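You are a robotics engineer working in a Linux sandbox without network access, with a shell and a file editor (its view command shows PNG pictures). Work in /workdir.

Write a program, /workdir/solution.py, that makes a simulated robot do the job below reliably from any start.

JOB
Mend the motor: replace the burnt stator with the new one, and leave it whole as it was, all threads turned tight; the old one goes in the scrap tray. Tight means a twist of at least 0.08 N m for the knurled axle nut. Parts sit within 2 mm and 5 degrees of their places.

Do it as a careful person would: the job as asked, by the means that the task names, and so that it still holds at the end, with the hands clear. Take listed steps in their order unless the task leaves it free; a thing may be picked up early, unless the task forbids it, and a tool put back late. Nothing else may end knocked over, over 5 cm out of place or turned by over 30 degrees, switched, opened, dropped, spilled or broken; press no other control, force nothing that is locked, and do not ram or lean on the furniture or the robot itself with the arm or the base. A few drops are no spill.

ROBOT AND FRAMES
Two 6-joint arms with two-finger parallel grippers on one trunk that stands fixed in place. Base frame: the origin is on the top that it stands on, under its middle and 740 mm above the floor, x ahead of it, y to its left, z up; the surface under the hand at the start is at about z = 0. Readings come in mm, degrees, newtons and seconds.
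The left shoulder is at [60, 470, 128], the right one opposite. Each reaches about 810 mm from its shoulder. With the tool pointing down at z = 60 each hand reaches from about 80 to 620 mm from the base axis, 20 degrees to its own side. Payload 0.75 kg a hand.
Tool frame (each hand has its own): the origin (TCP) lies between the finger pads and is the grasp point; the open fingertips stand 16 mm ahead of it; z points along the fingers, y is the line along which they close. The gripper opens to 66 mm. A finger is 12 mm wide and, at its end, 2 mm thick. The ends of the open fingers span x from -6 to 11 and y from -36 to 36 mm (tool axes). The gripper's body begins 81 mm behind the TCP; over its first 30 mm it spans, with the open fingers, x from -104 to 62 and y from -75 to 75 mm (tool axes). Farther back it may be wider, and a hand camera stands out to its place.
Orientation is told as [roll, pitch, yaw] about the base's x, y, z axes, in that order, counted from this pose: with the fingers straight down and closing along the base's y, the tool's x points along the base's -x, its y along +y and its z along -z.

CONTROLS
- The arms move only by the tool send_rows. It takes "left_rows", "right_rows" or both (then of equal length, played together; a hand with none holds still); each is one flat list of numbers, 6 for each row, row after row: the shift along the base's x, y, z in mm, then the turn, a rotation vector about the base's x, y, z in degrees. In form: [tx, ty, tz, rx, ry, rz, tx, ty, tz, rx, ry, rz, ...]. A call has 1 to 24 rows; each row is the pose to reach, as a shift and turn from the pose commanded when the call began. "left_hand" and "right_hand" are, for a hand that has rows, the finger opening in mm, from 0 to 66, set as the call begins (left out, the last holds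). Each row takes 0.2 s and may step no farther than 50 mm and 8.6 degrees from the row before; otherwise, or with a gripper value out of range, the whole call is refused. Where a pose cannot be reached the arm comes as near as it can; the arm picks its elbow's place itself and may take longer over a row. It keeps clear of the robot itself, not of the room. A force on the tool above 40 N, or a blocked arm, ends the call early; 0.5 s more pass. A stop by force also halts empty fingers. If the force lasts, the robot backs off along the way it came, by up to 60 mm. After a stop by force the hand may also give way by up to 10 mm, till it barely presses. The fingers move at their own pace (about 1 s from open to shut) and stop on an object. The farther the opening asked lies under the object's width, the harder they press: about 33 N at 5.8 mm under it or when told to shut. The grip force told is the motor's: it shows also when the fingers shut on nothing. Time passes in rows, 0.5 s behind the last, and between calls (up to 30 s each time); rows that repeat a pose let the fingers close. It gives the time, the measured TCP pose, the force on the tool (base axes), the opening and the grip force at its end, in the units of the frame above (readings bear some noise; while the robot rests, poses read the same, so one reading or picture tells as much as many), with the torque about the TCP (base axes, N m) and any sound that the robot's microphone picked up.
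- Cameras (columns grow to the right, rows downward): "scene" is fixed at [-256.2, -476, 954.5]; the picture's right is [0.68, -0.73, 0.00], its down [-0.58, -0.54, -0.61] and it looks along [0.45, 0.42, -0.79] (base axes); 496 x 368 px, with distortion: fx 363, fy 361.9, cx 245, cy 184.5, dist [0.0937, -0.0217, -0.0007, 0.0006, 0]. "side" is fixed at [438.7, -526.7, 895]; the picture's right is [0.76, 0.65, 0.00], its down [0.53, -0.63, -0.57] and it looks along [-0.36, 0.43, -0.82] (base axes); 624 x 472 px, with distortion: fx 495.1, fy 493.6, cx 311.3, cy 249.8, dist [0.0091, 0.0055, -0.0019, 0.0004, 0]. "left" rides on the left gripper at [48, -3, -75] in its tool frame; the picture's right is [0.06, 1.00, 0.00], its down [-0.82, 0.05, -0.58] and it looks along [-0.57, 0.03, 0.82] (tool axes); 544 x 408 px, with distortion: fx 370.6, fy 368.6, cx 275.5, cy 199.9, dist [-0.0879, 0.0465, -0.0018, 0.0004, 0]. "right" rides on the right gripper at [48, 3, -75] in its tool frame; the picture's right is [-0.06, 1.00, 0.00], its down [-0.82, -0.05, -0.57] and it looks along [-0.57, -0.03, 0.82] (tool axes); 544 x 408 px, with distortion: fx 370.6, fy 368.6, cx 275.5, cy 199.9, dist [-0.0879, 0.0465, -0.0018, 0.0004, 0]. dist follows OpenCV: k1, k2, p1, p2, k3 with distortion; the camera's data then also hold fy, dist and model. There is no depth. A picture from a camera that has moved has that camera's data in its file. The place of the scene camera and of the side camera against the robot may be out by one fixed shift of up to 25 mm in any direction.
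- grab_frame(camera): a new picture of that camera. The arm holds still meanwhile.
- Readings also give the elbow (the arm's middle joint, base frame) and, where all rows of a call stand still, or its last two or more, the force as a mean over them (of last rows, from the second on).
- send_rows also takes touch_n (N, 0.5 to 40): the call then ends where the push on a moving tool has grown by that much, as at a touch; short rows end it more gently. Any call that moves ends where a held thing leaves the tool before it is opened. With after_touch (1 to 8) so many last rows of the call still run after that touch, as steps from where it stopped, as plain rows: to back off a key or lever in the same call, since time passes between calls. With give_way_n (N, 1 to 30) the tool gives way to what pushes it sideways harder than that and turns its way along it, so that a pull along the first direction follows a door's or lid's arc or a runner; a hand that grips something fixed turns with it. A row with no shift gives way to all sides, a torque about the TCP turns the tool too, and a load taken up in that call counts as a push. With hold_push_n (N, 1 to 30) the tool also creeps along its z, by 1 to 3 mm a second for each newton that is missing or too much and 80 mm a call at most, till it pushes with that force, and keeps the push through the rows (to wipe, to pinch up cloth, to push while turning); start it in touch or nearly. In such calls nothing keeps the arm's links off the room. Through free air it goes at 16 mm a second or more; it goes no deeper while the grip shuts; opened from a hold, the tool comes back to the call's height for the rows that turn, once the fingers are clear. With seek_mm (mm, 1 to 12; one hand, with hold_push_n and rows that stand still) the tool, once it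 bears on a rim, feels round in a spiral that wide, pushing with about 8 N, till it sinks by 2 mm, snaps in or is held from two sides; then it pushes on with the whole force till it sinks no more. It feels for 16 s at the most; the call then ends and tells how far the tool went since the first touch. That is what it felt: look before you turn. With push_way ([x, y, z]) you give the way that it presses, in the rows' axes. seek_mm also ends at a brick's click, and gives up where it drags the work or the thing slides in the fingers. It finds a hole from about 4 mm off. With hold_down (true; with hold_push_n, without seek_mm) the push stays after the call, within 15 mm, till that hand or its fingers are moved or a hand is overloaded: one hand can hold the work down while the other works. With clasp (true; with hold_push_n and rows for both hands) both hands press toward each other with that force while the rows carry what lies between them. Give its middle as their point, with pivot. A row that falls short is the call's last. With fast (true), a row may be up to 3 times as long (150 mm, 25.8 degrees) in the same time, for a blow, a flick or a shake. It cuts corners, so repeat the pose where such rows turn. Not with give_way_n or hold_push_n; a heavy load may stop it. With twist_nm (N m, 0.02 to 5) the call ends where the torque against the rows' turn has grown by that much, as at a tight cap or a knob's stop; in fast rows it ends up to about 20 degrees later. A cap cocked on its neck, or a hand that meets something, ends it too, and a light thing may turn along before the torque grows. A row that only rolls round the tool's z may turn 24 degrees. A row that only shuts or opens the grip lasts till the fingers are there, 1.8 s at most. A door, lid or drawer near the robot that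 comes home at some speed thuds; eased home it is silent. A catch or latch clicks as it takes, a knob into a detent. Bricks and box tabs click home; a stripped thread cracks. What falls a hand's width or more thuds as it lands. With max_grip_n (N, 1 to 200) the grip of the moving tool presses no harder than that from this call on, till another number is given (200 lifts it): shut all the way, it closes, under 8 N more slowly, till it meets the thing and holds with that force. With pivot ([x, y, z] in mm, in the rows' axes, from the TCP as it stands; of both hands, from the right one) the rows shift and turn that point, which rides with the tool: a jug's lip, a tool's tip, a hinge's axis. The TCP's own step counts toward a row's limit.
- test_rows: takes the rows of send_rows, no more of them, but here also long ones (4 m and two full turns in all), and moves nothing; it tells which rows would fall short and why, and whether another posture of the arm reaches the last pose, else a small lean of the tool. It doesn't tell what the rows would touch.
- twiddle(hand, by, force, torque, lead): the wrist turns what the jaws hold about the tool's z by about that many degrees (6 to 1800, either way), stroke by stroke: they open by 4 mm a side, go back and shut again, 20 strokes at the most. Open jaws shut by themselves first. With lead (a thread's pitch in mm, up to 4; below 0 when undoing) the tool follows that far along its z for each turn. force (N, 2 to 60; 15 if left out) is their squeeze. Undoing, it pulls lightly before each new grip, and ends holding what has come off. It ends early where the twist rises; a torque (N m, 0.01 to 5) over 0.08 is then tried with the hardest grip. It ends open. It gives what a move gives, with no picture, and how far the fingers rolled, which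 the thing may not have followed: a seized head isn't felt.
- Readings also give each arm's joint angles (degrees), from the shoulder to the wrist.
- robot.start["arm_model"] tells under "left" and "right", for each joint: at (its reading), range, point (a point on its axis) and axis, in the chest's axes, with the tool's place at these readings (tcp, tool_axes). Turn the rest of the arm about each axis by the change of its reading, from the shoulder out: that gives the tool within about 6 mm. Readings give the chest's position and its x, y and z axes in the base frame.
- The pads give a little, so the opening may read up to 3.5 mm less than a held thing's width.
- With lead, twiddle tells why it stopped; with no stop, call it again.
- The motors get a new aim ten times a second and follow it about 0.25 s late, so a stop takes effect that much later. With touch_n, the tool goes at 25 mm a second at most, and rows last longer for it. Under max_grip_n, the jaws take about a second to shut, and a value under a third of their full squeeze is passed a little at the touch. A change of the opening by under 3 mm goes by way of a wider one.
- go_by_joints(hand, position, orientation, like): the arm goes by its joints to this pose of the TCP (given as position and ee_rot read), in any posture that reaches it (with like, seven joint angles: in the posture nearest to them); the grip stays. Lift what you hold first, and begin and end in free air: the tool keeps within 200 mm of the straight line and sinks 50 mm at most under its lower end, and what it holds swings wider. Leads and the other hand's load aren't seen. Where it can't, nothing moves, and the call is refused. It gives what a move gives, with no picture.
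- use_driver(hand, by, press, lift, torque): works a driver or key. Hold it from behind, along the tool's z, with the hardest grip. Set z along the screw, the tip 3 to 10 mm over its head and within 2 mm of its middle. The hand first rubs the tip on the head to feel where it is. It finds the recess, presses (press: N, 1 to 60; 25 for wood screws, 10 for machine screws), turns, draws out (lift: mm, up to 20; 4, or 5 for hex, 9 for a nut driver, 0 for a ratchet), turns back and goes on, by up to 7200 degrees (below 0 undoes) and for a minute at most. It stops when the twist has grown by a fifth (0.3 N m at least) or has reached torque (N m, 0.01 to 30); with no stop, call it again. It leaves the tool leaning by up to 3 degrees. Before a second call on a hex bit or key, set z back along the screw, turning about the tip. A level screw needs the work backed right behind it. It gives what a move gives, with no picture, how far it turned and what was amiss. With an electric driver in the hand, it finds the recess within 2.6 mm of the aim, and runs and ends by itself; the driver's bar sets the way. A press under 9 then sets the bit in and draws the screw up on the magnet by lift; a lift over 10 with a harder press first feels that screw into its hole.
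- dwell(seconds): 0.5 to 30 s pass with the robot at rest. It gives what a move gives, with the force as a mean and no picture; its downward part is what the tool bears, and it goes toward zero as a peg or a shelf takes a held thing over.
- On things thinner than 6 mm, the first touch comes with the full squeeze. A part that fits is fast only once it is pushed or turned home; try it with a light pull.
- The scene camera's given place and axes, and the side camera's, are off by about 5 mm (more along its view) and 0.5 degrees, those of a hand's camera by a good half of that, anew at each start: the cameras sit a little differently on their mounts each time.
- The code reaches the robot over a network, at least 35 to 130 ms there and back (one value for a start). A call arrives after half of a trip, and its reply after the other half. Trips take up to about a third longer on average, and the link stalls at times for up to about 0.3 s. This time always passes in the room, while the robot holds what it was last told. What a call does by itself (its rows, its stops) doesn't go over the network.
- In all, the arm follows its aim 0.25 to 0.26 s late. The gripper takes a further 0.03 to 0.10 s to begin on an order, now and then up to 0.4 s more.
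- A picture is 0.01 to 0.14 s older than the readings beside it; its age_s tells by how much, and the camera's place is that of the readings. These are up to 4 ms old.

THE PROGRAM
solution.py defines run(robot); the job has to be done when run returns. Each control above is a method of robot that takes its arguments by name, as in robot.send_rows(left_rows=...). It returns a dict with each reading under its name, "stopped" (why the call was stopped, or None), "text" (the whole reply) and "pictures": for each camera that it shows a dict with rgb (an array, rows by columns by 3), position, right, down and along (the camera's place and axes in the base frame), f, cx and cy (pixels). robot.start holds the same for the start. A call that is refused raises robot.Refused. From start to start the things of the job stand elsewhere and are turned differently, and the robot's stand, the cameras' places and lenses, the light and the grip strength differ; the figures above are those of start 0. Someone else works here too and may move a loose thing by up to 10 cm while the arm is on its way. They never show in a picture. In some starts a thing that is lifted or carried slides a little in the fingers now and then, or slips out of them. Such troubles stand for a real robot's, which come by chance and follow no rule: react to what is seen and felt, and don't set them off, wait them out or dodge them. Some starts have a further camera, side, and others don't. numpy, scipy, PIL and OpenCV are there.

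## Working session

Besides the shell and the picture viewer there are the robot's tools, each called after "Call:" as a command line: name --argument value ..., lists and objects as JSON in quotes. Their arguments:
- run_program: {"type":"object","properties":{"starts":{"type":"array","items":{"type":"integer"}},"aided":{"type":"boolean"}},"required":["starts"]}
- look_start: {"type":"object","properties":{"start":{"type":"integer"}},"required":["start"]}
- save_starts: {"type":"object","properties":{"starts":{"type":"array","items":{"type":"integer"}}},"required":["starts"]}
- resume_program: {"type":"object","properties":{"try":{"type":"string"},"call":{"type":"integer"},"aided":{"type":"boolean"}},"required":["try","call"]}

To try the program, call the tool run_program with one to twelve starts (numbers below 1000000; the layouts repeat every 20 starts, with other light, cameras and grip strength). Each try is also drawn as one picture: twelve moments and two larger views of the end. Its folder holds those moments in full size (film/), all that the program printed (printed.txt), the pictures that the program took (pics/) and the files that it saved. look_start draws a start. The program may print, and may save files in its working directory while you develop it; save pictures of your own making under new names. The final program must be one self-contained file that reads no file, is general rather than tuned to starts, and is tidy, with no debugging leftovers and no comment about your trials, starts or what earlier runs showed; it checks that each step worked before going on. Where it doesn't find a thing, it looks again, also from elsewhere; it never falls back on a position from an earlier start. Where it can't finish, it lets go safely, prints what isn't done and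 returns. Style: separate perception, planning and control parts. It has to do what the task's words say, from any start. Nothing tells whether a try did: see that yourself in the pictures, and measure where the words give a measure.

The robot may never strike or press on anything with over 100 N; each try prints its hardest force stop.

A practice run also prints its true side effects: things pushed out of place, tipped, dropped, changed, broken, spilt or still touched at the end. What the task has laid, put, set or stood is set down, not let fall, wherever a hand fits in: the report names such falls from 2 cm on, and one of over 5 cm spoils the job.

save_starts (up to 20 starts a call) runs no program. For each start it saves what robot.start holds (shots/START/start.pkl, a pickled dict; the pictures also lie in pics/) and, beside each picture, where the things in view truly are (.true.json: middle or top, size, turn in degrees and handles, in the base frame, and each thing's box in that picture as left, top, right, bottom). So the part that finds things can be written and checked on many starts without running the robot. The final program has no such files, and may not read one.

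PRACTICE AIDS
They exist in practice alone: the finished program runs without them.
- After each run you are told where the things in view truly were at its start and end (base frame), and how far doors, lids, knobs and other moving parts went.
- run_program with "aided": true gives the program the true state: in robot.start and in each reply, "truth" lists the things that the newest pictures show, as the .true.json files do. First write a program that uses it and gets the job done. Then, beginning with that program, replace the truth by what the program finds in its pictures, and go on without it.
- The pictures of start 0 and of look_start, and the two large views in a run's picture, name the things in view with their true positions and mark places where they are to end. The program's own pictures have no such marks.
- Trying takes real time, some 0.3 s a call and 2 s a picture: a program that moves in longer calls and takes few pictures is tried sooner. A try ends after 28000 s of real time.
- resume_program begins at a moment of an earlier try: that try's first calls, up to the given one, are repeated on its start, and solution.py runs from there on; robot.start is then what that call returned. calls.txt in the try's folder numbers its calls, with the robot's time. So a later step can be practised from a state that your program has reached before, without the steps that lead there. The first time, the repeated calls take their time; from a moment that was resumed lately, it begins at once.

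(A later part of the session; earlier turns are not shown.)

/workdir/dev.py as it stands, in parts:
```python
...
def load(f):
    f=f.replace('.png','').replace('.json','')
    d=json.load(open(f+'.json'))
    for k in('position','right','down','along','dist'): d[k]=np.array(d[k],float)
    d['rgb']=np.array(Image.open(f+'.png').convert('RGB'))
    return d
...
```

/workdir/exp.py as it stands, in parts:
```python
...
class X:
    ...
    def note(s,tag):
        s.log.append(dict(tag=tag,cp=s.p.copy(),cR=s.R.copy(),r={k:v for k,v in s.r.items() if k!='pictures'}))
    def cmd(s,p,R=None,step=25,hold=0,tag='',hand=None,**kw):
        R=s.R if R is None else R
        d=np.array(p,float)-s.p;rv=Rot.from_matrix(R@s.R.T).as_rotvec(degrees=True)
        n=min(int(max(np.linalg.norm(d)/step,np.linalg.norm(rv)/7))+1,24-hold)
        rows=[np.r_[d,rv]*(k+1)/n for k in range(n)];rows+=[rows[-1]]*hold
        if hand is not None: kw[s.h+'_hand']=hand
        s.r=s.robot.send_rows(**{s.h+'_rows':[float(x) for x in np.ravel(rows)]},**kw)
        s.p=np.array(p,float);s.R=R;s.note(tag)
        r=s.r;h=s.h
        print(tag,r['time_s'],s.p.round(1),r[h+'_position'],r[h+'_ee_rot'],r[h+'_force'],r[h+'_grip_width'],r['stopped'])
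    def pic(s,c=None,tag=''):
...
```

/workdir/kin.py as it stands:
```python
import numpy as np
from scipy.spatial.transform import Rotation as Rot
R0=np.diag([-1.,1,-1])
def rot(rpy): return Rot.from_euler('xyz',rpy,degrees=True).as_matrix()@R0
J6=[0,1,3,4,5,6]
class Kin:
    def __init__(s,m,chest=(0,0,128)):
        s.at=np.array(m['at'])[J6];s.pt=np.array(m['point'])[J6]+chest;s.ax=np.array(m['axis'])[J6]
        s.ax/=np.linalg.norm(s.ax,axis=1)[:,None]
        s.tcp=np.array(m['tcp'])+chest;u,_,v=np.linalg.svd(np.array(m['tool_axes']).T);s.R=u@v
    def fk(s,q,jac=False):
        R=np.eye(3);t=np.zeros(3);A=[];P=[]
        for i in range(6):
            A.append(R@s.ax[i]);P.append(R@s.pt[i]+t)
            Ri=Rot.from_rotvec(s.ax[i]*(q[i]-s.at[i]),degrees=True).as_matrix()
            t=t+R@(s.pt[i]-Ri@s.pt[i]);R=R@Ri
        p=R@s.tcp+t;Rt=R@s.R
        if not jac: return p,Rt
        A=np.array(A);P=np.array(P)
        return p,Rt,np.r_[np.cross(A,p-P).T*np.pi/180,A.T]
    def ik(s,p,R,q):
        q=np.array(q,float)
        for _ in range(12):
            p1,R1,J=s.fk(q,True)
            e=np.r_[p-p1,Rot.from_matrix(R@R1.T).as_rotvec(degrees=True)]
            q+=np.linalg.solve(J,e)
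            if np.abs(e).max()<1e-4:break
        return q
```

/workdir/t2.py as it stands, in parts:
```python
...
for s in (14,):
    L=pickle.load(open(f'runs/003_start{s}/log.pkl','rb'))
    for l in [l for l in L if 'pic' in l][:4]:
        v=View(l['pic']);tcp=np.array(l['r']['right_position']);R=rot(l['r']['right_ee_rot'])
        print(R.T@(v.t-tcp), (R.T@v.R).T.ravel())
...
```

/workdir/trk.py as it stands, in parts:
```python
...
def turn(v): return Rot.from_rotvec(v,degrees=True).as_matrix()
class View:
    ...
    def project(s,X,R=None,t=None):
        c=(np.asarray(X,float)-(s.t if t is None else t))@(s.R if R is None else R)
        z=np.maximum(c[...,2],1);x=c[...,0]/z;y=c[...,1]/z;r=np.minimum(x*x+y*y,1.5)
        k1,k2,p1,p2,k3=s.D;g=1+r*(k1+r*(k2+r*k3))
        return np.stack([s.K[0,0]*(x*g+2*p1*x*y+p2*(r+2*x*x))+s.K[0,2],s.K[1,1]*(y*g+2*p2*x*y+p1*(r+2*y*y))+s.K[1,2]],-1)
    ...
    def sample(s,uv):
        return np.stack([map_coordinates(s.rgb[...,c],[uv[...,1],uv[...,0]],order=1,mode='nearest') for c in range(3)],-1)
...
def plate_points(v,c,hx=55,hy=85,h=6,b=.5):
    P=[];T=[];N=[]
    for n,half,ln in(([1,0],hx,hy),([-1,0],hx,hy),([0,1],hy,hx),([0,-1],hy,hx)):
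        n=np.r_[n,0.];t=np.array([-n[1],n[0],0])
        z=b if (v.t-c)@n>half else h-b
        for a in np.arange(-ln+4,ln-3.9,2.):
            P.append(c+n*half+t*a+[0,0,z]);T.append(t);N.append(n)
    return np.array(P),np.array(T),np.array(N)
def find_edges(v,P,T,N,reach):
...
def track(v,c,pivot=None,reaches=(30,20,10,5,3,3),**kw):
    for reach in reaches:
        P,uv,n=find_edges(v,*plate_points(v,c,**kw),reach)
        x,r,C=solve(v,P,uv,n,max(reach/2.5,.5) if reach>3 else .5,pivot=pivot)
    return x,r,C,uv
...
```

View /workdir/v/a.png

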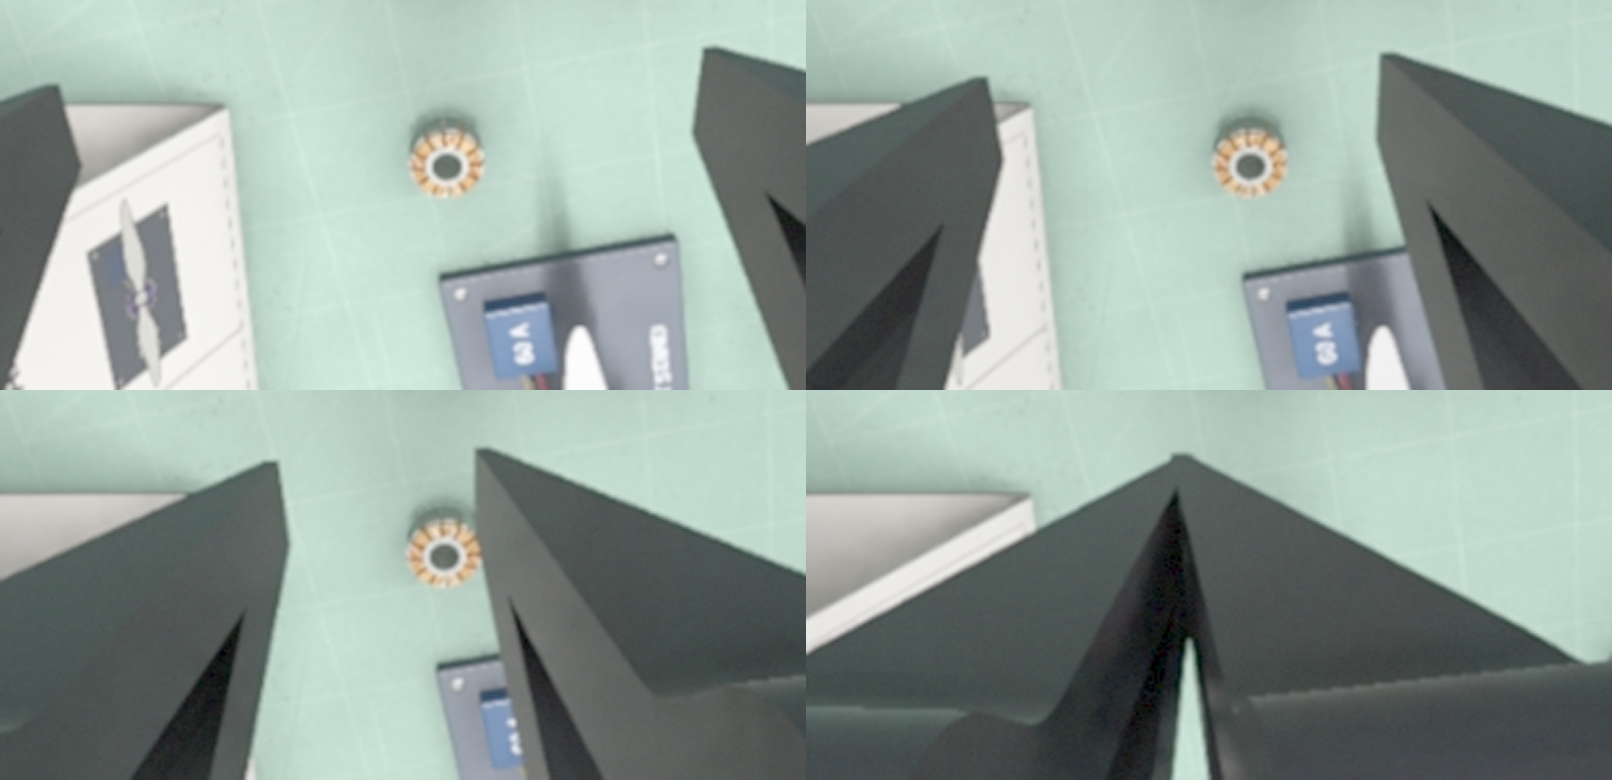

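```bash
cd /workdir; cat > t3.py <<'E'
from trk import *
from kin import *
import pickle,sys
from scipy.optimize import least_squares
from PIL import Image
np.set_printoptions(linewidth=200,suppress=True,precision=3)
def toolview(p,r,h):
    v=View(p);tcp=np.array(r[h+'_position']);R=rot(r[h+'_ee_rot'])
    v.t=v.t0=R.T@(v.t-tcp);v.R=v.R0=R.T@v.R;v.w_=r[h+'_grip_width'];return v
def model(g,w):
    xa,xb,z,gap,th,a1,b1,a3,b3=g
    P=[];T=[];N=[]
    for sy in(-1,1):
        y=w/2+gap
        for s in np.linspace(.15,.85,12): P.append([xa+(xb-xa)*s,sy*y,z]);T.append([1,0,0]);N.append([0,0,1])
        for s in np.linspace(1.5,14,16): P.append([xa+a1*s,sy*(y+th+b1*s),z-s]);T.append([a1,sy*b1,-1]);N.append([1,0,0])
        for s in np.linspace(1.5,25,16): P.append([xb+a3*s,sy*(y+b3*s),z-s]);T.append([a3,sy*b3,-1]);N.append([0,-sy,0])
    P,T,N=map(lambda a:np.array(a,float),(P,T,N))
    k=np.r_[0:12,44:56];N[k]=0;N[:12,1]=1;N[44:56,1]=-1
    return P,T,N
def edges(v,P,T,N,reach):
    uv=v.project(P);t=v.project(P+T*.5)-uv;t/=np.linalg.norm(t,axis=1)[:,None]
    n=np.c_[t[:,1],-t[:,0]];n*=np.sign(((v.project(P+N*.5)-uv)*n).sum(1))[:,None]
    s=np.arange(-reach-4,reach+4.01,.5)
    g=uv[:,None]+n[:,None]*s[None,:,None]
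    c=sum(v.sample(g+t[:,None]*k) for k in(-1,0,1))/3
    G=c.mean(-1);d=np.zeros_like(G);d[:,2:-2]=G[:,4:]-G[:,:-4]
    ok=np.zeros(G.shape,bool);ok[:,8:-8]=(G[:,:-16]<60)&(G[:,16:]>G[:,:-16]+40)
    k=np.argmax(d*ok,1);i=np.arange(len(P));k=np.clip(k,1,len(s)-2)
    a,b,e=d[i,k-1],d[i,k],d[i,k+1]
    good=ok[i,k]&(b>8)&(b>=a)&(b>=e)
    off=s[k]+.5*np.clip(.5*(a-e)/np.minimum(a-2*b+e,-1e-6),-1,1)
    return good,(uv+n*off[:,None]),n
groups=[]
for s in (14,11):
    L=pickle.load(open(f'runs/003_start{s}/log.pkl','rb'))
    groups.append([toolview(l['pic'],l['r'],'right') for l in [l for l in L if 'pic' in l][:3]])
g=np.array([7,-2.6,16.3,0.1,1.3,.35,.45,-.1,0.0])
def fit(groups,g,dt,reach,freeg=True):
    obs=[]
    for G,d in zip(groups,dt):
        for v in G:
            v.t=v.t0+d[:3];v.R=turn(d[3:])@v.R0;obs.append(edges(v,*model(g,v.w_),reach))
    def f(x):
        g1=x[:9];D=x[9:].reshape(-1,6);r=[];k=0
        for G,d in zip(groups,D):
            for v in G:
                good,uv,n=obs[k];k+=1
                e=((v.project(model(g1,v.w_)[0],turn(d[3:])@v.R0,v.t0+d[:3])-uv)*n).sum(1)[good];r.append(e)
        r.append((D/[3,3,3,.3,.3,.3]).ravel()*.3)
        if not freeg: r.append((g1-g)*1e3)
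        return np.concatenate(r)
    o=least_squares(f,np.r_[g,np.ravel(dt)],loss='soft_l1',f_scale=max(.3,reach/8),max_nfev=12)
    return o.x[:9],o.x[9:].reshape(-1,6),np.median(abs(o.fun))
dt=np.zeros((2,6))
for reach in(30,20,10,5,3): g,dt,e=fit(groups,g,dt,reach);print(g,dt,e)
res=[]
for s in range(20):
    d=pickle.load(open(f'shots/{s}/start.pkl','rb'))
    for h in('left','right'):
        v=toolview(d['pictures'][h],d,h);dt=np.zeros((1,6))
        for reach in(25,12,5,3): _,dt,e=fit([[v]],g,dt,reach,False)
        print(s,h,v.t0.round(1),dt[0].round(2),(v.t0+dt[0,:3]).round(1),e.round(2));res.append(np.r_[dt[0],v.t0+dt[0,:3]])
res=np.array(res);print(res.mean(0),res.std(0));print(res[::2].mean(0),res[::2].std(0));print(res[1::2].mean(0),res[1::2].std(0))
E
python3 t3.py
```

```text
[ 6.641 -3.013 16.954 -0.166  4.181  0.232  0.417 -0.322  0.097] [[ 0.844 -0.468  1.842 -1.575 -0.606 -1.95 ]
 [-0.848 -1.167 -1.841 -1.394 -0.589 -1.118]] 0.6120159603544761
[ 7.547 -2.063 16.992 -0.193  2.889  0.273  0.246 -0.359  0.103] [[ 0.925  4.008  1.877  0.029 -0.269  0.13 ]
 [-0.925  0.358 -1.877 -0.804 -0.162 -0.397]] 0.2624890423470152
[ 7.788 -1.686 16.969 -0.208  2.785  0.235  0.349 -0.374  0.105] [[ 0.823  3.892  1.669 -0.002 -0.075  0.057]
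 [-0.823  1.433 -1.668 -0.355 -0.189  0.028]] 0.24108313407629534
[ 7.794 -1.761 16.979 -0.2    2.628  0.215  0.404 -0.356  0.099] [[ 0.835  4.203  1.699  0.146 -0.115  0.136]
 [-0.834  1.417 -1.699 -0.351 -0.201  0.012]] 0.20075387596861075
[ 7.838 -1.746 17.058 -0.193  2.53   0.209  0.422 -0.353  0.099] [[ 0.824  4.206  1.715  0.151 -0.084  0.128]
 [-0.825  1.452 -1.715 -0.321 -0.182  0.004]] 0.1734846337430651
0 left [ 46.1  -3.6 -76.8] [ 3.78 -2.86 -0.87 -0.35 -0.26 -0.05] [ 49.9  -6.5 -77.7] 0.07
0 right [ 47.2   1.9 -74.7] [ 1.73  3.23  1.94  0.1  -0.37  0.11] [ 49.    5.2 -72.8] 0.1
1 left [ 48.8  -2.6 -76.6] [-4.79 -1.62  3.89 -0.27 -0.67  0.06] [ 44.   -4.2 -72.7] 0.09
1 right [ 48.1   3.6 -74.8] [ 0.18 -1.52  5.21  0.26 -0.29  0.24] [ 48.3   2.1 -69.6] 0.07
2 left [ 46.6  -3.3 -76.5] [-2.23 -2.92  6.84 -0.11 -0.06 -0.23] [ 44.4  -6.3 -69.7] 0.07
2 right [ 47.2   2.2 -74.8] [ 4.79  4.46 -2.23 -0.04 -0.1   0.52] [ 52.    6.6 -77. ] 0.05
3 left [ 48.   -3.9 -76.6] [ 1.37 -1.2  -0.17 -0.16 -0.26 -0.36] [ 49.3  -5.1 -76.8] 0.05
3 right [ 48.4   2.4 -74.6] [-1.58 -2.16  3.38  0.16 -0.27  0.09] [ 46.8   0.2 -71.2] 0.07
4 left [ 48.4  -2.4 -76. ] [-3.42 -1.34  5.59  0.11 -0.48 -0.07] [ 45.   -3.7 -70.4] 0.06
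4 right [ 47.3   3.7 -74.8] [ 2.21  0.45  3.93  0.05  0.   -0.03] [ 49.5   4.1 -70.9] 0.05
5 left [ 48.9  -2.  -76.7] [-2.15 -1.72  2.43 -0.33 -0.51 -0.24] [ 46.7  -3.7 -74.3] 0.09
5 right [ 47.9   3.8 -74.5] [-0.68 -4.03 -3.08 -0.01 -0.26  0.21] [ 47.2  -0.3 -77.6] 0.07
6 left [ 46.8  -2.1 -76.2] [ 1.23 -2.41  0.5  -1.57  0.68 -0.51] [ 48.   -4.5 -75.7] 0.24
6 right [ 46.9   2.5 -74.8] [-1.25  2.75  2.45  0.08 -0.33 -0.04] [ 45.7   5.3 -72.3] 0.1
7 left [ 46.8  -2.2 -76.5] [ 2.41 -2.25  1.51 -0.22 -0.34 -0.12] [ 49.2  -4.4 -75. ] 0.1
7 right [ 46.7   2.4 -75.1] [-0.63 -2.13  0.21  0.32 -0.43  0.16] [ 46.1   0.3 -74.9] 0.1
8 left [ 46.9  -2.2 -76.1] [ 1.98 -2.02  0.5   0.21 -0.29  0.06] [ 48.9  -4.2 -75.6] 0.06
8 right [ 46.9   3.1 -74.9] [ 2.47  0.94  1.84  0.21 -0.18  0.19] [ 49.4   4.  -73. ] 0.09
9 left [ 48.2  -2.3 -76.3] [ 0.99  0.02  1.08 -0.28 -0.3  -0.22] [ 49.2  -2.3 -75.2] 0.08
9 right [ 47.8   4.  -74.5] [ 4.35  4.15 -5.58  0.47 -0.14 -0.06] [ 52.1   8.2 -80. ] 0.06
10 left [ 49.   -3.5 -75.8] [-5.61 -0.7   2.31 -0.05 -0.67 -0.14] [ 43.4  -4.2 -73.5] 0.08
10 right [ 48.3   3.1 -75. ] [ 1.28 -1.   -2.93  0.33 -0.28  0.31] [ 49.6   2.1 -77.9] 0.09
11 left [ 48.4  -3.4 -76.7] [ 4.27  2.65 -7.14  0.04 -0.29  0.66] [ 52.7  -0.7 -83.8] 0.1
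11 right [ 48.4   3.3 -74.9] [-1.77  2.88 -1.18  0.   -0.36  0.24] [ 46.6   6.1 -76. ] 0.08
12 left [ 46.7  -3.1 -76.4] [ 1.53 -2.77  2.17 -0.09 -0.81  0.5 ] [ 48.3  -5.8 -74.2] 0.13
12 right [ 47.1   2.1 -74.6] [ 2.16  1.34  0.16 -0.02 -0.4   0.2 ] [ 49.2   3.4 -74.5] 0.13
13 left [ 46.3  -3.6 -77. ] [-0.85  0.51 -1.04 -1.96  0.42 -0.42] [ 45.5  -3.1 -78. ] 0.15
13 right [ 47.2   1.9 -74.6] [-0.04  2.9   0.03  0.27 -0.64  0.16] [ 47.2   4.8 -74.6] 0.09
14 left [ 46.7  -2.1 -76.8] [ 1.34 -3.03 -1.27 -0.32 -0.34 -0.07] [ 48.   -5.1 -78.1] 0.09
14 right [ 46.3   2.8 -74.6] [ 2.36  2.93  1.58  0.04 -0.12  0.15] [ 48.7   5.8 -73. ] 0.07
15 left [ 49.   -2.5 -76.6] [-5.22 -1.25  6.47  0.06 -0.54  0.06] [ 43.8  -3.8 -70.1] 0.06
15 right [ 48.1   3.8 -74.7] [ 1.9   0.12  1.98  0.24 -0.3   0.08] [ 50.    3.9 -72.7] 0.06
16 left [ 48.   -3.8 -76.7] [ 0.64  4.78  5.4  -0.45 -0.47 -0.26] [ 48.6   1.  -71.3] 0.09
16 right [ 48.3   2.6 -74.8] [-1.12  4.97 -2.18  0.39 -0.26  0.04] [ 47.2   7.6 -77. ] 0.11
17 left [ 46.3  -3.4 -75.2] [  6.31  -1.91 -10.56  -1.3    0.48   0.14] [ 52.6  -5.3 -85.7] 0.13
17 right [ 47.5   2.2 -74.9] [-1.27 -0.23  1.37  0.26 -0.53  0.3 ] [ 46.2   1.9 -73.6] 0.13
18 left [ 48.6  -3.2 -77. ] [ 0.05  1.28  3.91 -0.01 -0.39 -0.09] [ 48.7  -2.  -73.1] 0.07
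18 right [ 48.8   3.3 -74.5] [ 2.61 -0.79  3.59  0.06 -0.08  0.14] [ 51.4   2.5 -70.9] 0.08
19 left [ 49.   -2.8 -76.5] [ 0.18  0.97  1.61 -0.41 -0.21 -0.25] [ 49.2  -1.8 -74.9] 0.09
19 right [ 48.5   3.8 -74.9] [-0.93 -1.96  2.24  0.12 -0.39 -0.03] [ 47.6   1.9 -72.6] 0.05
[  0.464  -0.012   0.897  -0.105  -0.276   0.035  48.125  -0.001 -74.695] [2.626 2.434 3.499 0.488 0.287 0.245 2.32  4.334 3.463]
[  0.09   -0.889   1.157  -0.374  -0.267  -0.078  47.766  -3.784 -75.285] [3.118 1.999 4.131 0.557 0.376 0.274 2.631 1.827 4.007]
[  0.839   0.865   0.637   0.164  -0.286   0.149  48.484   3.782 -74.104] [1.947 2.513 2.699 0.146 0.152 0.137 1.892 2.366 2.69 ]
```

```bash
cd /workdir; cat > t4.py <<'E'
from trk import *
from kin import *
import pickle,sys
from scipy.optimize import least_squares
np.set_printoptions(linewidth=200,suppress=True,precision=2)
for s,cam in((14,[48.3,5.6,-73.5]),(11,[46.4,5.3,-77])):
    L=pickle.load(open(f'runs/003_start{s}/log.pkl','rb'))
    K=Kin(L[0]['r']['arm_model']['right'])
    c=np.array([t for t in L[0]['r']['truth'] if t['name']=='knurled axle nut'][0]['centre'])*[1,1,0]
    pics=[l for l in L if 'pic' in l];pics=pics[5:7]+[pics[18],pics[21]]+pics[-6:]+pics[:1]
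    obs=[];x=np.zeros(6)
    for k,l in enumerate(pics):
        v=View(l['pic']);tcp=np.array(l['r']['right_position']);R=rot(l['r']['right_ee_rot'])
        Q=turn(x[:3]);v.R=Q@v.R0;v.t=tcp+Q@(v.t0-tcp)+x[3:]
        x1,r,C,uv=track(v,c,tcp)
        if k==0:x=x1
        P,uv,n=find_edges(v,*plate_points(v,c),3)
        q=K.ik(tcp,R,np.array(l['r']['right_joint angles'])[J6])
        obs.append((v,P,uv,n,q,R.T@v.R0));print(x1,len(P),q.round(0))
    def true(x,q):
        p,R,J=K.fk(q,True)
        g=-J[2]*57.3/300
        g[1]=(g[1]*.6+.0+.8*np.sin(np.radians(q[1]+11.3)));
        return K.fk(q+x[:6]+np.r_[0,x[6]*g[1],x[7]*g[2],x[8]*g[3],x[8]*g[4],0])
    def f(x,det=False):
        r=[]
        for v,P,uv,n,q,Rc in obs:
            p,R=true(x,q)
            e=((v.project(P+np.r_[x[9:11],0],R@turn(x[11:14])@Rc,p+R@(cam+x[14:17]))-uv)*n).sum(1);r.append(e)
        if det: return r
        return np.r_[np.concatenate(r)/5,x/np.r_[[2]*6,1,1,1,.4,.4,[.2]*3,[.4]*3]*.3]
    o=least_squares(f,np.zeros(17),loss='soft_l1',f_scale=.1);print(o.x,[np.sqrt(np.median(e**2)).round(2).item() for e in f(o.x,True)])
    for p in([158,30,130],[158,-150,20],[250,-150,20],[50,-200,20],[250,-300,20]):
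        q=K.ik(np.array(p,float),rot([0,0,90]),obs[0][4]);p1,R1=true(o.x,q);print(p,p1-p,Rot.from_matrix(R1@rot([0,0,90]).T).as_rotvec(degrees=True))
E
python3 t4.py
```

```text
[-2.62 -1.16  1.81  2.18 -6.4  -5.97] 244 [ 77.  18.  63.   1.  99. -13.]
[-2.59 -1.35  1.86  1.48 -7.04 -6.33] 153 [ 79.  32.  50.   1.  98. -11.]
[-2.59 -1.29  2.02  1.87 -7.28 -6.12] 158 [ 79.  33.  55.   1.  94. -11.]
[-2.53 -1.24  1.8   1.62 -7.06 -5.8 ] 160 [ 79.  35.  45.   0. 103. -11.]
[-2.84 -1.22  2.15  2.35 -5.94 -4.96] 249 [ 76.  12.  82.   1.  88. -14.]
[-3.14 -0.98  2.57  2.85 -5.61 -3.45] 234 [ 74.   5. 104.   1.  72. -16.]
[-2.8  -0.29  2.48  0.91 -6.1  -6.31] 219 [ 61.  10.  96.   1.  75. -60.]
[-2.67 -1.02  2.    4.79 -7.76 -5.69] 216 [ 76.  11.  77.   1.  94. -63.]
[-2.65 -1.27  1.97  1.72 -4.83 -6.19] 161 [78. 22. 65.  0. 93. 28.]
[-2.57 -1.2   1.9   3.56 -8.17 -6.09] 161 [ 79.  32.  52.   1.  96. -51.]
[-3.05 -0.44  1.73  1.17 -3.13 -3.34] 242 [ 61. -18.  95.   1. 104. -19.]
[ 0.44  0.62 -1.09 -1.43  1.68 -1.64 -0.01  1.14 -2.   -6.65 -0.41  0.02  0.22  0.02 -0.23 -0.22 -0.13] [0.2, 0.09, 0.14, 0.26, 0.1, 0.13, 0.51, 0.11, 0.14, 0.17, 0.14]
[158, 30, 130] [-0.04 -6.14 -5.48] [-2.58 -0.92  2.16]
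[158, -150, 20] [-0.29 -5.62 -2.56] [-2.31 -0.42  2.99]
[250, -150, 20] [-1.87 -5.58 -3.06] [-2.4   0.12  2.94]
[50, -200, 20] [ 1.84 -4.99 -1.75] [-2.   -1.09  3.06]
[250, -300, 20] [2.64 5.09 2.52] [ 0.05 -0.04  0.65]
[-0.4  -0.87  0.54  3.59 -1.17  1.94] 187 [83.  6. 80.  0. 94. -7.]
[-0.46 -0.95  0.77  2.2  -0.81  2.97] 135 [84. 18. 73.  0. 89. -6.]
[-0.42 -0.82  0.87  2.24 -0.66  3.11] 133 [84. 19. 76.  0. 86. -6.]
[-0.25 -0.92  0.7   2.17 -1.27  2.69] 138 [84. 21. 69.  0. 93. -6.]
[-0.59 -1.07  0.88  2.34  0.39  2.65] 240 [82.  0. 97.  0. 84. -8.]
[-1.06 -1.03  1.35  2.09  1.93  3.29] 237 [ 81.  -6. 118.   0.  70.  -9.]
[-1.29 -0.63  1.3   0.48 -0.62 -0.  ] 194 [ 63.  -2. 112.   1.  70. -57.]
[-0.8  -0.37  0.66  6.44 -3.17  1.5 ] 192 [ 82.  -1.  91.   1.  90. -58.]
[-0.34 -1.21  0.79  3.1   0.82  2.92] 154 [83. 10. 83. -0. 87. 33.]
[-0.57 -0.9   0.77  2.44 -2.91  2.95] 133 [ 84.  19.  74.   1.  88. -46.]
[-0.91 -0.93  0.22  1.25 -1.02 -1.54] 145 [ 61. -19.  96.   1. 103. -19.]
[ 0.55  0.26 -0.83 -1.83  0.73 -0.11 -0.14  0.6  -2.16 -0.3  -2.09 -0.24  0.01 -0.01  0.19  0.06 -0.03] [0.18, 0.11, 0.15, 0.15, 0.2, 0.18, 0.29, 0.12, 0.09, 0.23, 0.14]
[158, 30, 130] [ 1.2  -1.86  0.9 ] [-0.88 -1.69  0.77]
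[158, -150, 20] [ 1.61 -0.62  0.79] [-0.87 -1.2   1.83]
[250, -150, 20] [ 1.2  -1.05  0.82] [-1.16 -1.01  1.76]
[50, -200, 20] [2.05 0.17 0.77] [-0.44 -1.34  1.92]
[250, -300, 20] [ 1.53 -1.53  0.78] [-1.31 -0.51  1.93]
```

```bash
cd /workdir; mkdir -p src; cat > src/a_head.py <<'E'
"""Replace the burnt stator of the motor on the thrust stand.

Lengths are in mm and angles in degrees, in the robot's base frame.
The file has four parts: geometry, perception, planning and control.
"""
import cv2
import numpy as np
from scipy.ndimage import map_coordinates
from scipy.spatial.transform import Rotation

# =============================================================================
# Geometry
# =============================================================================

UP = np.array([0.0, 0.0, 1.0])
TOOL_DOWN = np.diag([-1.0, 1.0, -1.0])


class Trouble(Exception):
    """A step did not work and cannot be put right."""


def turn(vector):
    return Rotation.from_rotvec(vector, degrees=True).as_matrix()


def turn_vector(matrix):
    return Rotation.from_matrix(matrix).as_rotvec(degrees=True)


def tool_axes(roll, pitch, yaw):
    return Rotation.from_euler("xyz", [roll, pitch, yaw], degrees=True).as_matrix() @ TOOL_DOWN


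def nearest_rotation(matrix):
    u, _, v = np.linalg.svd(matrix)
    return u @ v


def unit(v):
    return v / np.maximum(np.linalg.norm(v, axis=-1, keepdims=True), 1e-9)


def wrap(angle, period=360.0):
    return (angle + period / 2) % period - period / 2


def heading(angle):
    return np.array([np.cos(np.radians(angle)), np.sin(np.radians(angle)), 0.0])


def jacobian(function, x, step=1e-3):
    value = function(x)
    return value, np.array([(function(x + e * step) - value) / step for e in np.eye(len(x))]).T


class Pose:
    """A place p and axes R (as columns)."""

    def __init__(self, p=(0, 0, 0), R=np.eye(3)):
        self.p, self.R = np.array(p, float), np.array(R, float)

    def __matmul__(self, other):
        return Pose(self.p + self.R @ other.p, self.R @ other.R)

    def inverse(self):
        return Pose(-self.R.T @ self.p, self.R.T)

    def apply(self, points):
        return np.asarray(points, float) @ self.R.T + self.p

    def moved(self, shift=(0, 0, 0), spin=(0, 0, 0)):
        return Pose(self.p + shift, turn(spin) @ self.R)

    def nudged(self, step):
        return self.moved(step[:3], step[3:])

    def step_to(self, other):
        return np.r_[other.p - self.p, turn_vector(other.R @ self.R.T)]

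    def at_height(self, z):
        return Pose([self.p[0], self.p[1], z], self.R)

    @property
    def yaw(self):
        """Direction of the x axis, seen from above."""
        return np.degrees(np.arctan2(self.R[1, 0], self.R[0, 0]))

    @property
    def lean(self):
        """Angle between the z axis and the plumb line."""
        return np.degrees(np.arccos(min(abs(self.R[2, 2]), 1.0)))


def upright(place, yaw=0.0):
    return Pose(place, turn(UP * yaw))


def pointing_down(place, yaw):
    return Pose(place, tool_axes(0, 0, yaw))


class Chain:
    """Kinematics of one arm, from the arm model that the robot gives."""

    JOINTS = [0, 1, 3, 4, 5, 6]

    def __init__(self, model, chest):
        self.zero = np.array(model["at"], float)[self.JOINTS]
        self.range = np.array(model["range"], float)[self.JOINTS]
        self.points = chest.apply(np.array(model["point"], float)[self.JOINTS])
        self.axes = unit(np.array(model["axis"], float)[self.JOINTS]) @ chest.R.T
        self.tool = chest @ Pose(model["tcp"], nearest_rotation(np.array(model["tool_axes"]).T))

    def solve(self, q):
        """The tool's pose at these joint angles, and its change for a degree of each."""
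        R, t = np.eye(3), np.zeros(3)
        axes, points = np.empty((6, 3)), np.empty((6, 3))
        for i, Q in enumerate(turn(self.axes * (q - self.zero)[:, None])):
            axes[i], points[i] = R @ self.axes[i], R @ self.points[i] + t
            R, t = R @ Q, t + R @ (self.points[i] - Q @ self.points[i])
        pose = Pose(t, R) @ self.tool
        return pose, np.r_[np.radians(np.cross(axes, pose.p - points).T), axes.T]

    def forward(self, q):
        return self.solve(q)[0]

    def inverse(self, goal, q, forward=None):
        """Joint angles near q for this pose; None where it is out of reach."""
        for _ in range(40):
            pose, J = self.solve(q)
            error = (forward(q) if forward else pose).step_to(goal)
            if np.abs(error).max() < 0.005:
                return q
            step = np.linalg.lstsq(J, error, rcond=None)[0]
            q = q + step * min(1.0, 20 / np.abs(step).max())
        return None
E
cat > src/b_view.py <<'E'


# =============================================================================
# Perception: pictures and edges
# =============================================================================

class View:
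    """A picture with its lens and the pose of its camera."""

    def __init__(self, picture):
        self.rgb = np.asarray(picture["rgb"], np.float32)
        self.height, self.width = self.rgb.shape[:2]
        self.K = np.array([[picture["f"], 0, picture["cx"]],
                           [0, picture.get("fy", picture["f"]), picture["cy"]], [0, 0, 1.0]])
        self.dist = np.array(picture.get("dist", np.zeros(5)), float)
        axes = np.array([picture["right"], picture["down"], picture["along"]], float).T
        self.pose = Pose(picture["position"], nearest_rotation(axes))
        self.blocked = np.zeros((self.height, self.width), bool)

    def project(self, points, pose=None):
        pose = pose or self.pose
        c = (np.asarray(points, float) - pose.p) @ pose.R
        depth = np.maximum(c[..., 2], 1.0)
        x, y = c[..., 0] / depth, c[..., 1] / depth
        r = np.minimum(x * x + y * y, 1.5)
        k1, k2, p1, p2, k3 = self.dist
        g = 1 + r * (k1 + r * (k2 + r * k3))
        u = x * g + 2 * p1 * x * y + p2 * (r + 2 * x * x)
        v = y * g + 2 * p2 * x * y + p1 * (r + 2 * y * y)
        return np.stack([self.K[0, 0] * u + self.K[0, 2], self.K[1, 1] * v + self.K[1, 2]], -1)

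    def rays(self, pixels):
        flat = cv2.undistortPoints(np.array(pixels, float).reshape(-1, 1, 2), self.K, self.dist)[:, 0]
        return np.c_[flat, np.ones(len(flat))] @ self.pose.R.T

    def on_level(self, pixels, z):
        rays = self.rays(pixels)
        return self.pose.p + rays * ((z - self.pose.p[2]) / np.minimum(rays[:, 2], -0.05))[:, None]

    def colours(self, pixels):
        where = [pixels[..., 1], pixels[..., 0]]
        return np.stack([map_coordinates(self.rgb[..., k], where, order=1, mode="nearest")
                         for k in range(3)], -1)

    def shows(self, pixels, margin=2):
        """Which pixels lie in the picture and are not behind the fingers."""
        u, v = np.round(pixels[..., 0]).astype(int), np.round(pixels[..., 1]).astype(int)
        inside = (u >= margin) & (u < self.width - margin) & (v >= margin) & (v < self.height - margin)
        return inside & ~self.blocked[np.clip(v, 0, self.height - 1), np.clip(u, 0, self.width - 1)]


def greenness(c):
    return (c[..., 1] - (c[..., 0] + c[..., 2]) / 2) / (c.mean(-1) + 10)


def line_normals(view, points, along, outward):
    """Pixels of points on model lines, and the lines' outward normals in the picture."""
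    pixels = view.project(points)
    tangent = unit(view.project(points + along * 0.5) - pixels)
    normals = np.c_[tangent[:, 1], -tangent[:, 0]]
    side = ((view.project(points + outward * 0.5) - pixels) * normals).sum(1)
    return pixels, normals * np.where(side < 0, -1, 1)[:, None]


def find_edges(view, pixels, normals, reach, judge, gap=3):
    """Search along each normal for the strongest edge that judge(inner, outer) accepts.

    judge gets the colours at gap pixels on either side, and gives the colour
    direction in which the edge rises outward (zero to reject it).
    Returns which searches found an edge, and its place to a fraction of a pixel.
    """
    pad = 2 * gap
    steps = np.arange(-2 * reach - pad - 1, 2 * reach + pad + 2) / 2
    grid = pixels[:, None] + normals[:, None] * steps[None, :, None]
    sideways = np.c_[normals[:, 1], -normals[:, 0]][:, None]
    colours = sum(view.colours(grid + sideways * k) for k in (-0.8, 0, 0.8)) / 3
    n = len(steps)
    direction = judge(colours[:, :n - 2 * pad], colours[:, 2 * pad:])
    visible = view.shows(grid)
    direction = direction * (visible[:, :n - 2 * pad] & visible[:, 2 * pad:])[..., None]
    slope = np.zeros_like(colours)
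    slope[:, 2:-2] = colours[:, 4:] - colours[:, :-4]
    before, here, after = ((slope[:, pad + k:n - pad + k] * direction).sum(-1) for k in (-1, 0, 1))
    nearness = 1 - 0.5 * (steps[pad:n - pad] / (reach + 1)) ** 2
    best = np.argmax(here * nearness * ((here >= before) & (here >= after)), 1)
    a, b, c = (x[np.arange(len(pixels)), best] for x in (before, here, after))
    offset = steps[pad + best] + 0.25 * np.clip((a - c) / np.minimum(a - 2 * b + c, -1e-6), -1, 1)
    return (b > 5) & (b >= a) & (b >= c), pixels + normals * offset[:, None]


def robust_fit(residuals, x, prior, scale, noise):
    """Least squares that ignore outliers, with a prior about zero (its inverse covariance).

    scale is the residual that counts as an outlier, noise the one to be expected.
    """
    for _ in range(4):
        r, J = jacobian(residuals, x)
        weight = 1 / (1 + (r / scale) ** 2) ** 2 / noise ** 2
        information = J.T @ (J * weight[:, None]) + prior
        x = x - np.linalg.solve(information, J.T @ (weight * r) + prior @ x)
    return x, np.linalg.inv(information), residuals(x)


def prior_of(*spreads):
    return np.diag(1 / np.array(spreads, float) ** 2)


# =============================================================================
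# Perception: the hand's own fingers
# =============================================================================

TIP_Z = 16.2                 # the fingertips, along the tool's z
TIP_X = (7.4, -2.2)          # their two corners, along the tool's x
PAD_X = 2.5                  # the middle of the pads


def finger_lines(opening):
    """Points on the fingers' outline in the tool's frame, with tangents and outward ways."""
    rows = []
    for side in (-1, 1):
        y = opening / 2 - 0.19
        for x in np.linspace(TIP_X[0] - 1.4, TIP_X[1] + 1.4, 12):
            rows.append([[x, side * y, TIP_Z], [1, 0, 0], [0, -side, 0]])
        for s in np.linspace(1.5, 14, 16):
            rows.append([[TIP_X[0] + 0.209 * s, side * (y + 2.53 + 0.422 * s), TIP_Z - s],
                         [0.209, side * 0.422, -1], [1, 0, 0]])
        for s in np.linspace(1.5, 25, 16):
            rows.append([[TIP_X[1] - 0.353 * s, side * (y + 0.099 * s), TIP_Z - s],
                         [-0.353, side * 0.099, -1], [0, -side, 0]])
    return np.array(rows, float).transpose(1, 0, 2)


def finger_edge(inner, outer):
    return ((inner.mean(-1) < 65) & (outer.mean(-1) > inner.mean(-1) + 35))[..., None] * np.full(3, 1 / 3)


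def fit_mount(view, opening, nominal):
    """The camera's true pose in the tool's frame, from the fingers' outline; None if unclear."""
    lines = finger_lines(opening)
    x = np.zeros(3)
    for reach in (40, 20, 8, 3, 3):
        view.pose = nominal.moved(x)
        pixels, normals = line_normals(view, *lines)
        found, edges = find_edges(view, pixels, normals, reach, finger_edge, gap=4)
        if found.sum() < 30:
            return None

        def residuals(shift):
            return ((view.project(lines[0], nominal.moved(shift)) - edges) * normals).sum(1)[found]
        x, covariance, r = robust_fit(residuals, x, prior_of(5, 5, 5), max(reach / 2.5, 0.6), 0.5)
    return nominal.moved(x) if (np.abs(r) < 0.8).sum() >= 55 and covariance.trace() < 0.5 else None


def finger_shadow(view, tool, opening):
    """The part of a hand camera's picture that the fingers may hide."""
    mask = np.zeros(view.blocked.shape, np.uint8)
    for side in (-1, 1):
        y = opening / 2 - 0.3
        near, far = TIP_X
        corners = [[far, y, TIP_Z], [near, y, TIP_Z], [near, y + 2.6, TIP_Z],
                   [near + 0.22 * 45, y + 2.6 + 0.42 * 45, TIP_Z - 45]]
        low = [far - 0.353 * 50, y + 0.099 * 50, TIP_Z - 50]
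        outline = view.project(tool.apply(np.array(corners + [low]) * [1, side, 1]))
        edge = view.width if outline[3, 0] > outline[1, 0] else 0
        rim = [[edge, outline[3, 1] - 25], [edge, view.height], [outline[4, 0], view.height]]
        cv2.fillPoly(mask, [np.round(np.r_[outline[:4], rim, outline[4:]]).astype(np.int32)], 1)
    return cv2.dilate(mask, np.ones((3, 3), np.uint8)) > 0


# =============================================================================
# Perception: the stand, and where the hand truly is
# =============================================================================

PLATE = (85.0, 55.0, 6.0)    # half length, half width and thickness of the stand's plate


def plate_lines(eye):
    """Points on the plate's outline as seen from eye (stand frame), with tangents and normals."""
    rows = []
    for axis in (0, 1):
        for side in (-1, 1):
            outward, along = np.eye(3)[axis] * side, np.eye(3)[1 - axis]
            z = 0.5 if eye @ outward > PLATE[axis] else PLATE[2] - 0.5
            for s in np.arange(4 - PLATE[1 - axis], PLATE[1 - axis] - 3.9, 2.0):
                rows.append([outward * PLATE[axis] + along * s + UP * z, along, outward])
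    return np.array(rows).transpose(1, 0, 2)


def plate_edge(inner, outer):
    mat, plate = greenness(outer), greenness(inner)
    return ((mat > 0.10) & (plate < 0.08) & (mat - plate > 0.08))[..., None] * np.array([0, 1.0, 0])


class Calibration:
    """Kalman filter for the errors of one arm's readings and the place of the stand.

    State: six joint offsets, the sag of shoulder and elbow, the stand's x, y and yaw,
    and a small remainder in the tool's pose that is forgotten as the arm travels.
    """

    REMAINDER = np.array([0.7, 0.7, 0.9, 0.2, 0.2, 0.2])

    def __init__(self, chain):
        self.chain = chain
        self.mount = None
        self.state = np.zeros(17)
        self.covariance = np.diag(np.r_[0.7, [2.0] * 5, 1, 1, 20, 20, 3, self.REMAINDER] ** 2)
        self.last_q = None

    @property
    def stand(self):
        return self.stand_of(self.state)

    @staticmethod
    def stand_of(state):
        return upright([state[8], state[9], 0], state[10])

    def tool(self, q, state=None):
        """The tool's true pose at these joint readings."""
        state = self.state if state is None else state
        lever = -np.degrees(self.chain.solve(q)[1][2]) / 300
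        sag = np.r_[0, state[6] * lever[1], state[7] * lever[2], 0, 0, 0]
        return self.chain.forward(q + state[:6] + sag).nudged(state[11:])

    def travel(self, q):
        if self.last_q is not None:
            keep = np.exp(-np.linalg.norm(q - self.last_q) / 60 - 0.01)
            fade = np.r_[np.ones(11), np.full(6, keep)]
            self.state = self.state * fade
            self.covariance = self.covariance * np.outer(fade, fade)
            self.covariance[11:, 11:] += np.diag(self.REMAINDER ** 2 * (1 - keep ** 2))
        self.last_q = q

    def observe(self, view, q):
        """Correct the state by the plate's outline in a hand camera's view; True if it was seen."""
        def camera(state):
            return self.stand_of(state).inverse() @ self.tool(q, state) @ self.mount

        guess = camera(self.state)
        _, H = jacobian(lambda state: guess.step_to(camera(state)), self.state)
        prior = np.linalg.inv(H @ self.covariance @ H.T)
        spread = np.sqrt(np.linalg.inv(prior).diagonal().max())
        x, seen = np.zeros(6), False
        for reach in (24, 14, 8, 4, 2) if spread > 4 else (7, 4, 2):
            view.pose = guess.nudged(x)
            lines = plate_lines(view.pose.p)
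            pixels, normals = line_normals(view, *lines)
            found, edges = find_edges(view, pixels, normals, reach, plate_edge, gap=4)
            if found.sum() < 15:
                break

            def residuals(step):
                return ((view.project(lines[0], guess.nudged(step)) - edges) * normals).sum(1)[found]
            x, posterior, r = robust_fit(residuals, x, prior, max(reach / 2.5, 0.7), 0.6)
        else:
            seen = np.mean(np.abs(r) < 0.6) > 0.6
        if seen:
            gain = self.covariance @ H.T @ prior
            self.state = self.state + gain @ x
            self.covariance = self.covariance - gain @ (np.linalg.inv(prior) - posterior) @ gain.T
        view.pose = self.tool(q) @ self.mount
        return int(found.sum()) if seen else 0
E
cat > src/e_arm.py <<'E'


# =============================================================================
# Control: one arm
# =============================================================================

class Arm:
    """Moves the tool to true poses, making up for the joints' friction.

    A joint follows its command only once that lies at the edge of a dead band.
    slack is where in the band each command is believed to lie.
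    """

    BAND = np.array([0.34, 2.2, 1.0, 0.5, 0.55, 0.65])

    def __init__(self, robot, side):
        self.robot, self.side = robot, side
        start = robot.start
        chest = Pose(start["chest position"], np.array(start["chest axes"], float).T)
        self.chain = Chain(start["arm_model"][side], chest)
        self.calibration = Calibration(self.chain)
        self.band = self.BAND.copy()
        self.slack = np.zeros(6)
        self.take(start)

    def take(self, reply):
        """Take in the readings of a reply."""
        side = self.side
        self.reply = reply
        self.reading = Pose(reply[side + "_position"], tool_axes(*reply[side + "_ee_rot"]))
        coarse = np.array(reply[side + "_joint angles"], float)[Chain.JOINTS]
        fine = self.chain.inverse(self.reading, coarse)
        self.q = coarse if fine is None or np.abs(fine - coarse).max() > 2 else fine
        self.opening = reply[side + "_grip_width"]
        self.force = np.array(reply[side + "_force"], float)
        self.stopped = reply.get("stopped")

    @property
    def tool(self):
        return self.calibration.tool(self.q)

    def joints_for(self, goal, near=None):
        q = self.chain.inverse(goal, self.q if near is None else near, self.calibration.tool)
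        if q is None or np.any(q < self.chain.range[:, 0] + 1) or np.any(q > self.chain.range[:, 1] - 1):
            return None
        return q

    def play(self, path, opening=None, **options):
        """Send one call that takes the joints through the angles in path."""
        before, slack, last = self.q, self.slack.copy(), self.q
        command = self.chain.forward(before + slack)
        rows = []
        for q in path:
            moving = np.abs(q - last) > 0.02
            slack = np.where(moving, np.sign(q - last) * self.band / 2, slack)
            last = np.where(moving, q, last)
            rows.append(command.step_to(self.chain.forward(q + slack)))
        options[self.side + "_rows"] = [float(x) for x in np.ravel(rows)]
        if opening is not None:
            options[self.side + "_hand"] = float(opening)
        self.take(self.robot.send_rows(**options))
        self.trail = path[-1] + slack - self.q
        self.slack = np.zeros(6) if self.stopped else np.clip(self.trail, -self.band / 2, self.band / 2)

    def move(self, goal, stride=18.0, **options):
        """Go straight toward a pose, stride mm a row. False if the move was stopped."""
        start = self.tool
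        step = start.step_to(goal)
        count = int(max(np.linalg.norm(step[:3]) / stride, np.linalg.norm(step[3:]) / 5)) + 1
        path, q = [], self.q
        for k in range(count):
            q = self.joints_for(start.nudged(step * (k + 1) / count), q)
            if q is None:
                raise Trouble("a pose is out of reach")
            path.append(q)
        for k in range(0, count, 24):
            self.play(path[k:k + 24], **options)
            if self.stopped:
                return False
        return True

    def settle(self, goal, across=0.4, along=1.0, lean=0.6, tries=12):
        """Creep up to a pose until it is within the tolerances, moving few joints."""
        tolerance = np.array([across, across, along, lean, lean, 1.5 * lean])
        for k in range(tries):
            error = self.tool.step_to(goal) / tolerance
            if np.abs(error).max() <= 1:
                return k + 1
            J = self.chain.solve(self.q)[1] / tolerance[:, None]
            best = None
            for choice in range(1, 64):
                free = np.array([choice >> i & 1 for i in range(6)], bool)
                step = np.zeros(6)
                step[free] = np.linalg.lstsq(J[:, free], error, rcond=None)[0]
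                reversal = free & (step * self.slack < 0)
                cost = (np.sum((error - J @ step) ** 2) + free @ [0.05, 0.4, 0.3, 0.05, 0.05, 0.02]
                        + reversal @ [0.02, 0.6, 0.2, 0.02, 0.02, 0.0])
                if best is None or cost < best[0]:
                    best = cost, step
            self.play([self.q + best[1]])
        return 0

    def grip(self, opening, **options):
        """Set the fingers, and wait until they are there."""
        rows = 3 + int(abs(opening - self.opening) / 11)
        self.play([self.q] * rows, opening, **options)

    def look(self):
        """A picture of the hand's camera, with the camera's true pose."""
        reply = self.robot.grab_frame(camera=self.side)
        view = View(reply["pictures"][self.side])
        calibration = self.calibration
        calibration.travel(self.q)
        view.pose = self.tool @ calibration.mount
        view.blocked = finger_shadow(view, self.tool, self.opening)
        view.seen = calibration.observe(view, self.q)
        return view
E
cat > build.sh <<'E'
cd /workdir; cat src/*.py > lib.py; python3 -c "import lib"
E
cat > dbg.py <<'E'
import pickle, numpy as np, lib
from lib import *
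np.set_printoptions(linewidth=200,suppress=True,precision=2)
LOG=[]
def truth(robot): return {t['name']:t for t in robot.start['truth']}
def snap(arm,tag,view=None):
    v=view or arm.look()
    LOG.append(dict(tag=tag,view=v,q=arm.q,tool=arm.tool,opening=arm.opening,stand=arm.calibration.stand,mount=arm.calibration.mount,truth=arm.reply.get('truth')))
    return v
def save():
    for l in LOG:
        if 'view' in l: l['view'].rgb=l['view'].rgb.astype(np.uint8)
    pickle.dump(LOG,open('log.pkl','wb'))
def boot(robot):
    T=truth(robot);arm=Arm(robot,'right');C=arm.calibration
    m=np.array(T['knurled axle nut']['centre'])*[1,1,0]
    C.state[8:11]=m[0],m[1],90
    arm.move(pointing_down([200,-260,300],70))
    arm.move(pointing_down(m+[0,-110,230],90))
    v=View(robot.grab_frame(camera='right')['pictures']['right'])
    C.mount=fit_mount(v,arm.opening,arm.reading.inverse()@v.pose);print('mount',C.mount.p)
    for p,yaw in(([0,-110,230],90),([0,-140,150],90),([60,-110,170],120),([0,-30,200],90)):
        arm.move(pointing_down(C.stand.p+p,yaw));v=snap(arm,'survey');print(v.seen,C.state,arm.reading.step_to(arm.tool))
    return arm
E
sh build.sh; cat > solution.py <<'E'
import sys,time; sys.path.insert(0,'/workdir')
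from dbg import *
def run(robot):
    arm=boot(robot);C=arm.calibration
    rng=np.random.default_rng(0)
    play=arm.play
    def p2(path,*a,**k):
        q=arm.q;s=arm.slack;play(path,*a,**k)
        LOG.append(dict(tag='play',want=path[-1]-q,got=arm.q-q,slack=s,trail=arm.trail,err=arm.tool.step_to(G[0])))
    arm.play=p2;G=[None]
    for k in range(24):
        z=[200,175,165,160,180,210][k%6]
        G[0]=g=pointing_down(C.stand.p+[0,0,z]+rng.normal(0,1,3),90)
        arm.move(g,stride=6);e0=arm.tool.step_to(g)
        n=arm.settle(g);print(z,n,e0,arm.tool.step_to(g))
    save()
E
```

```text
(no output)
```

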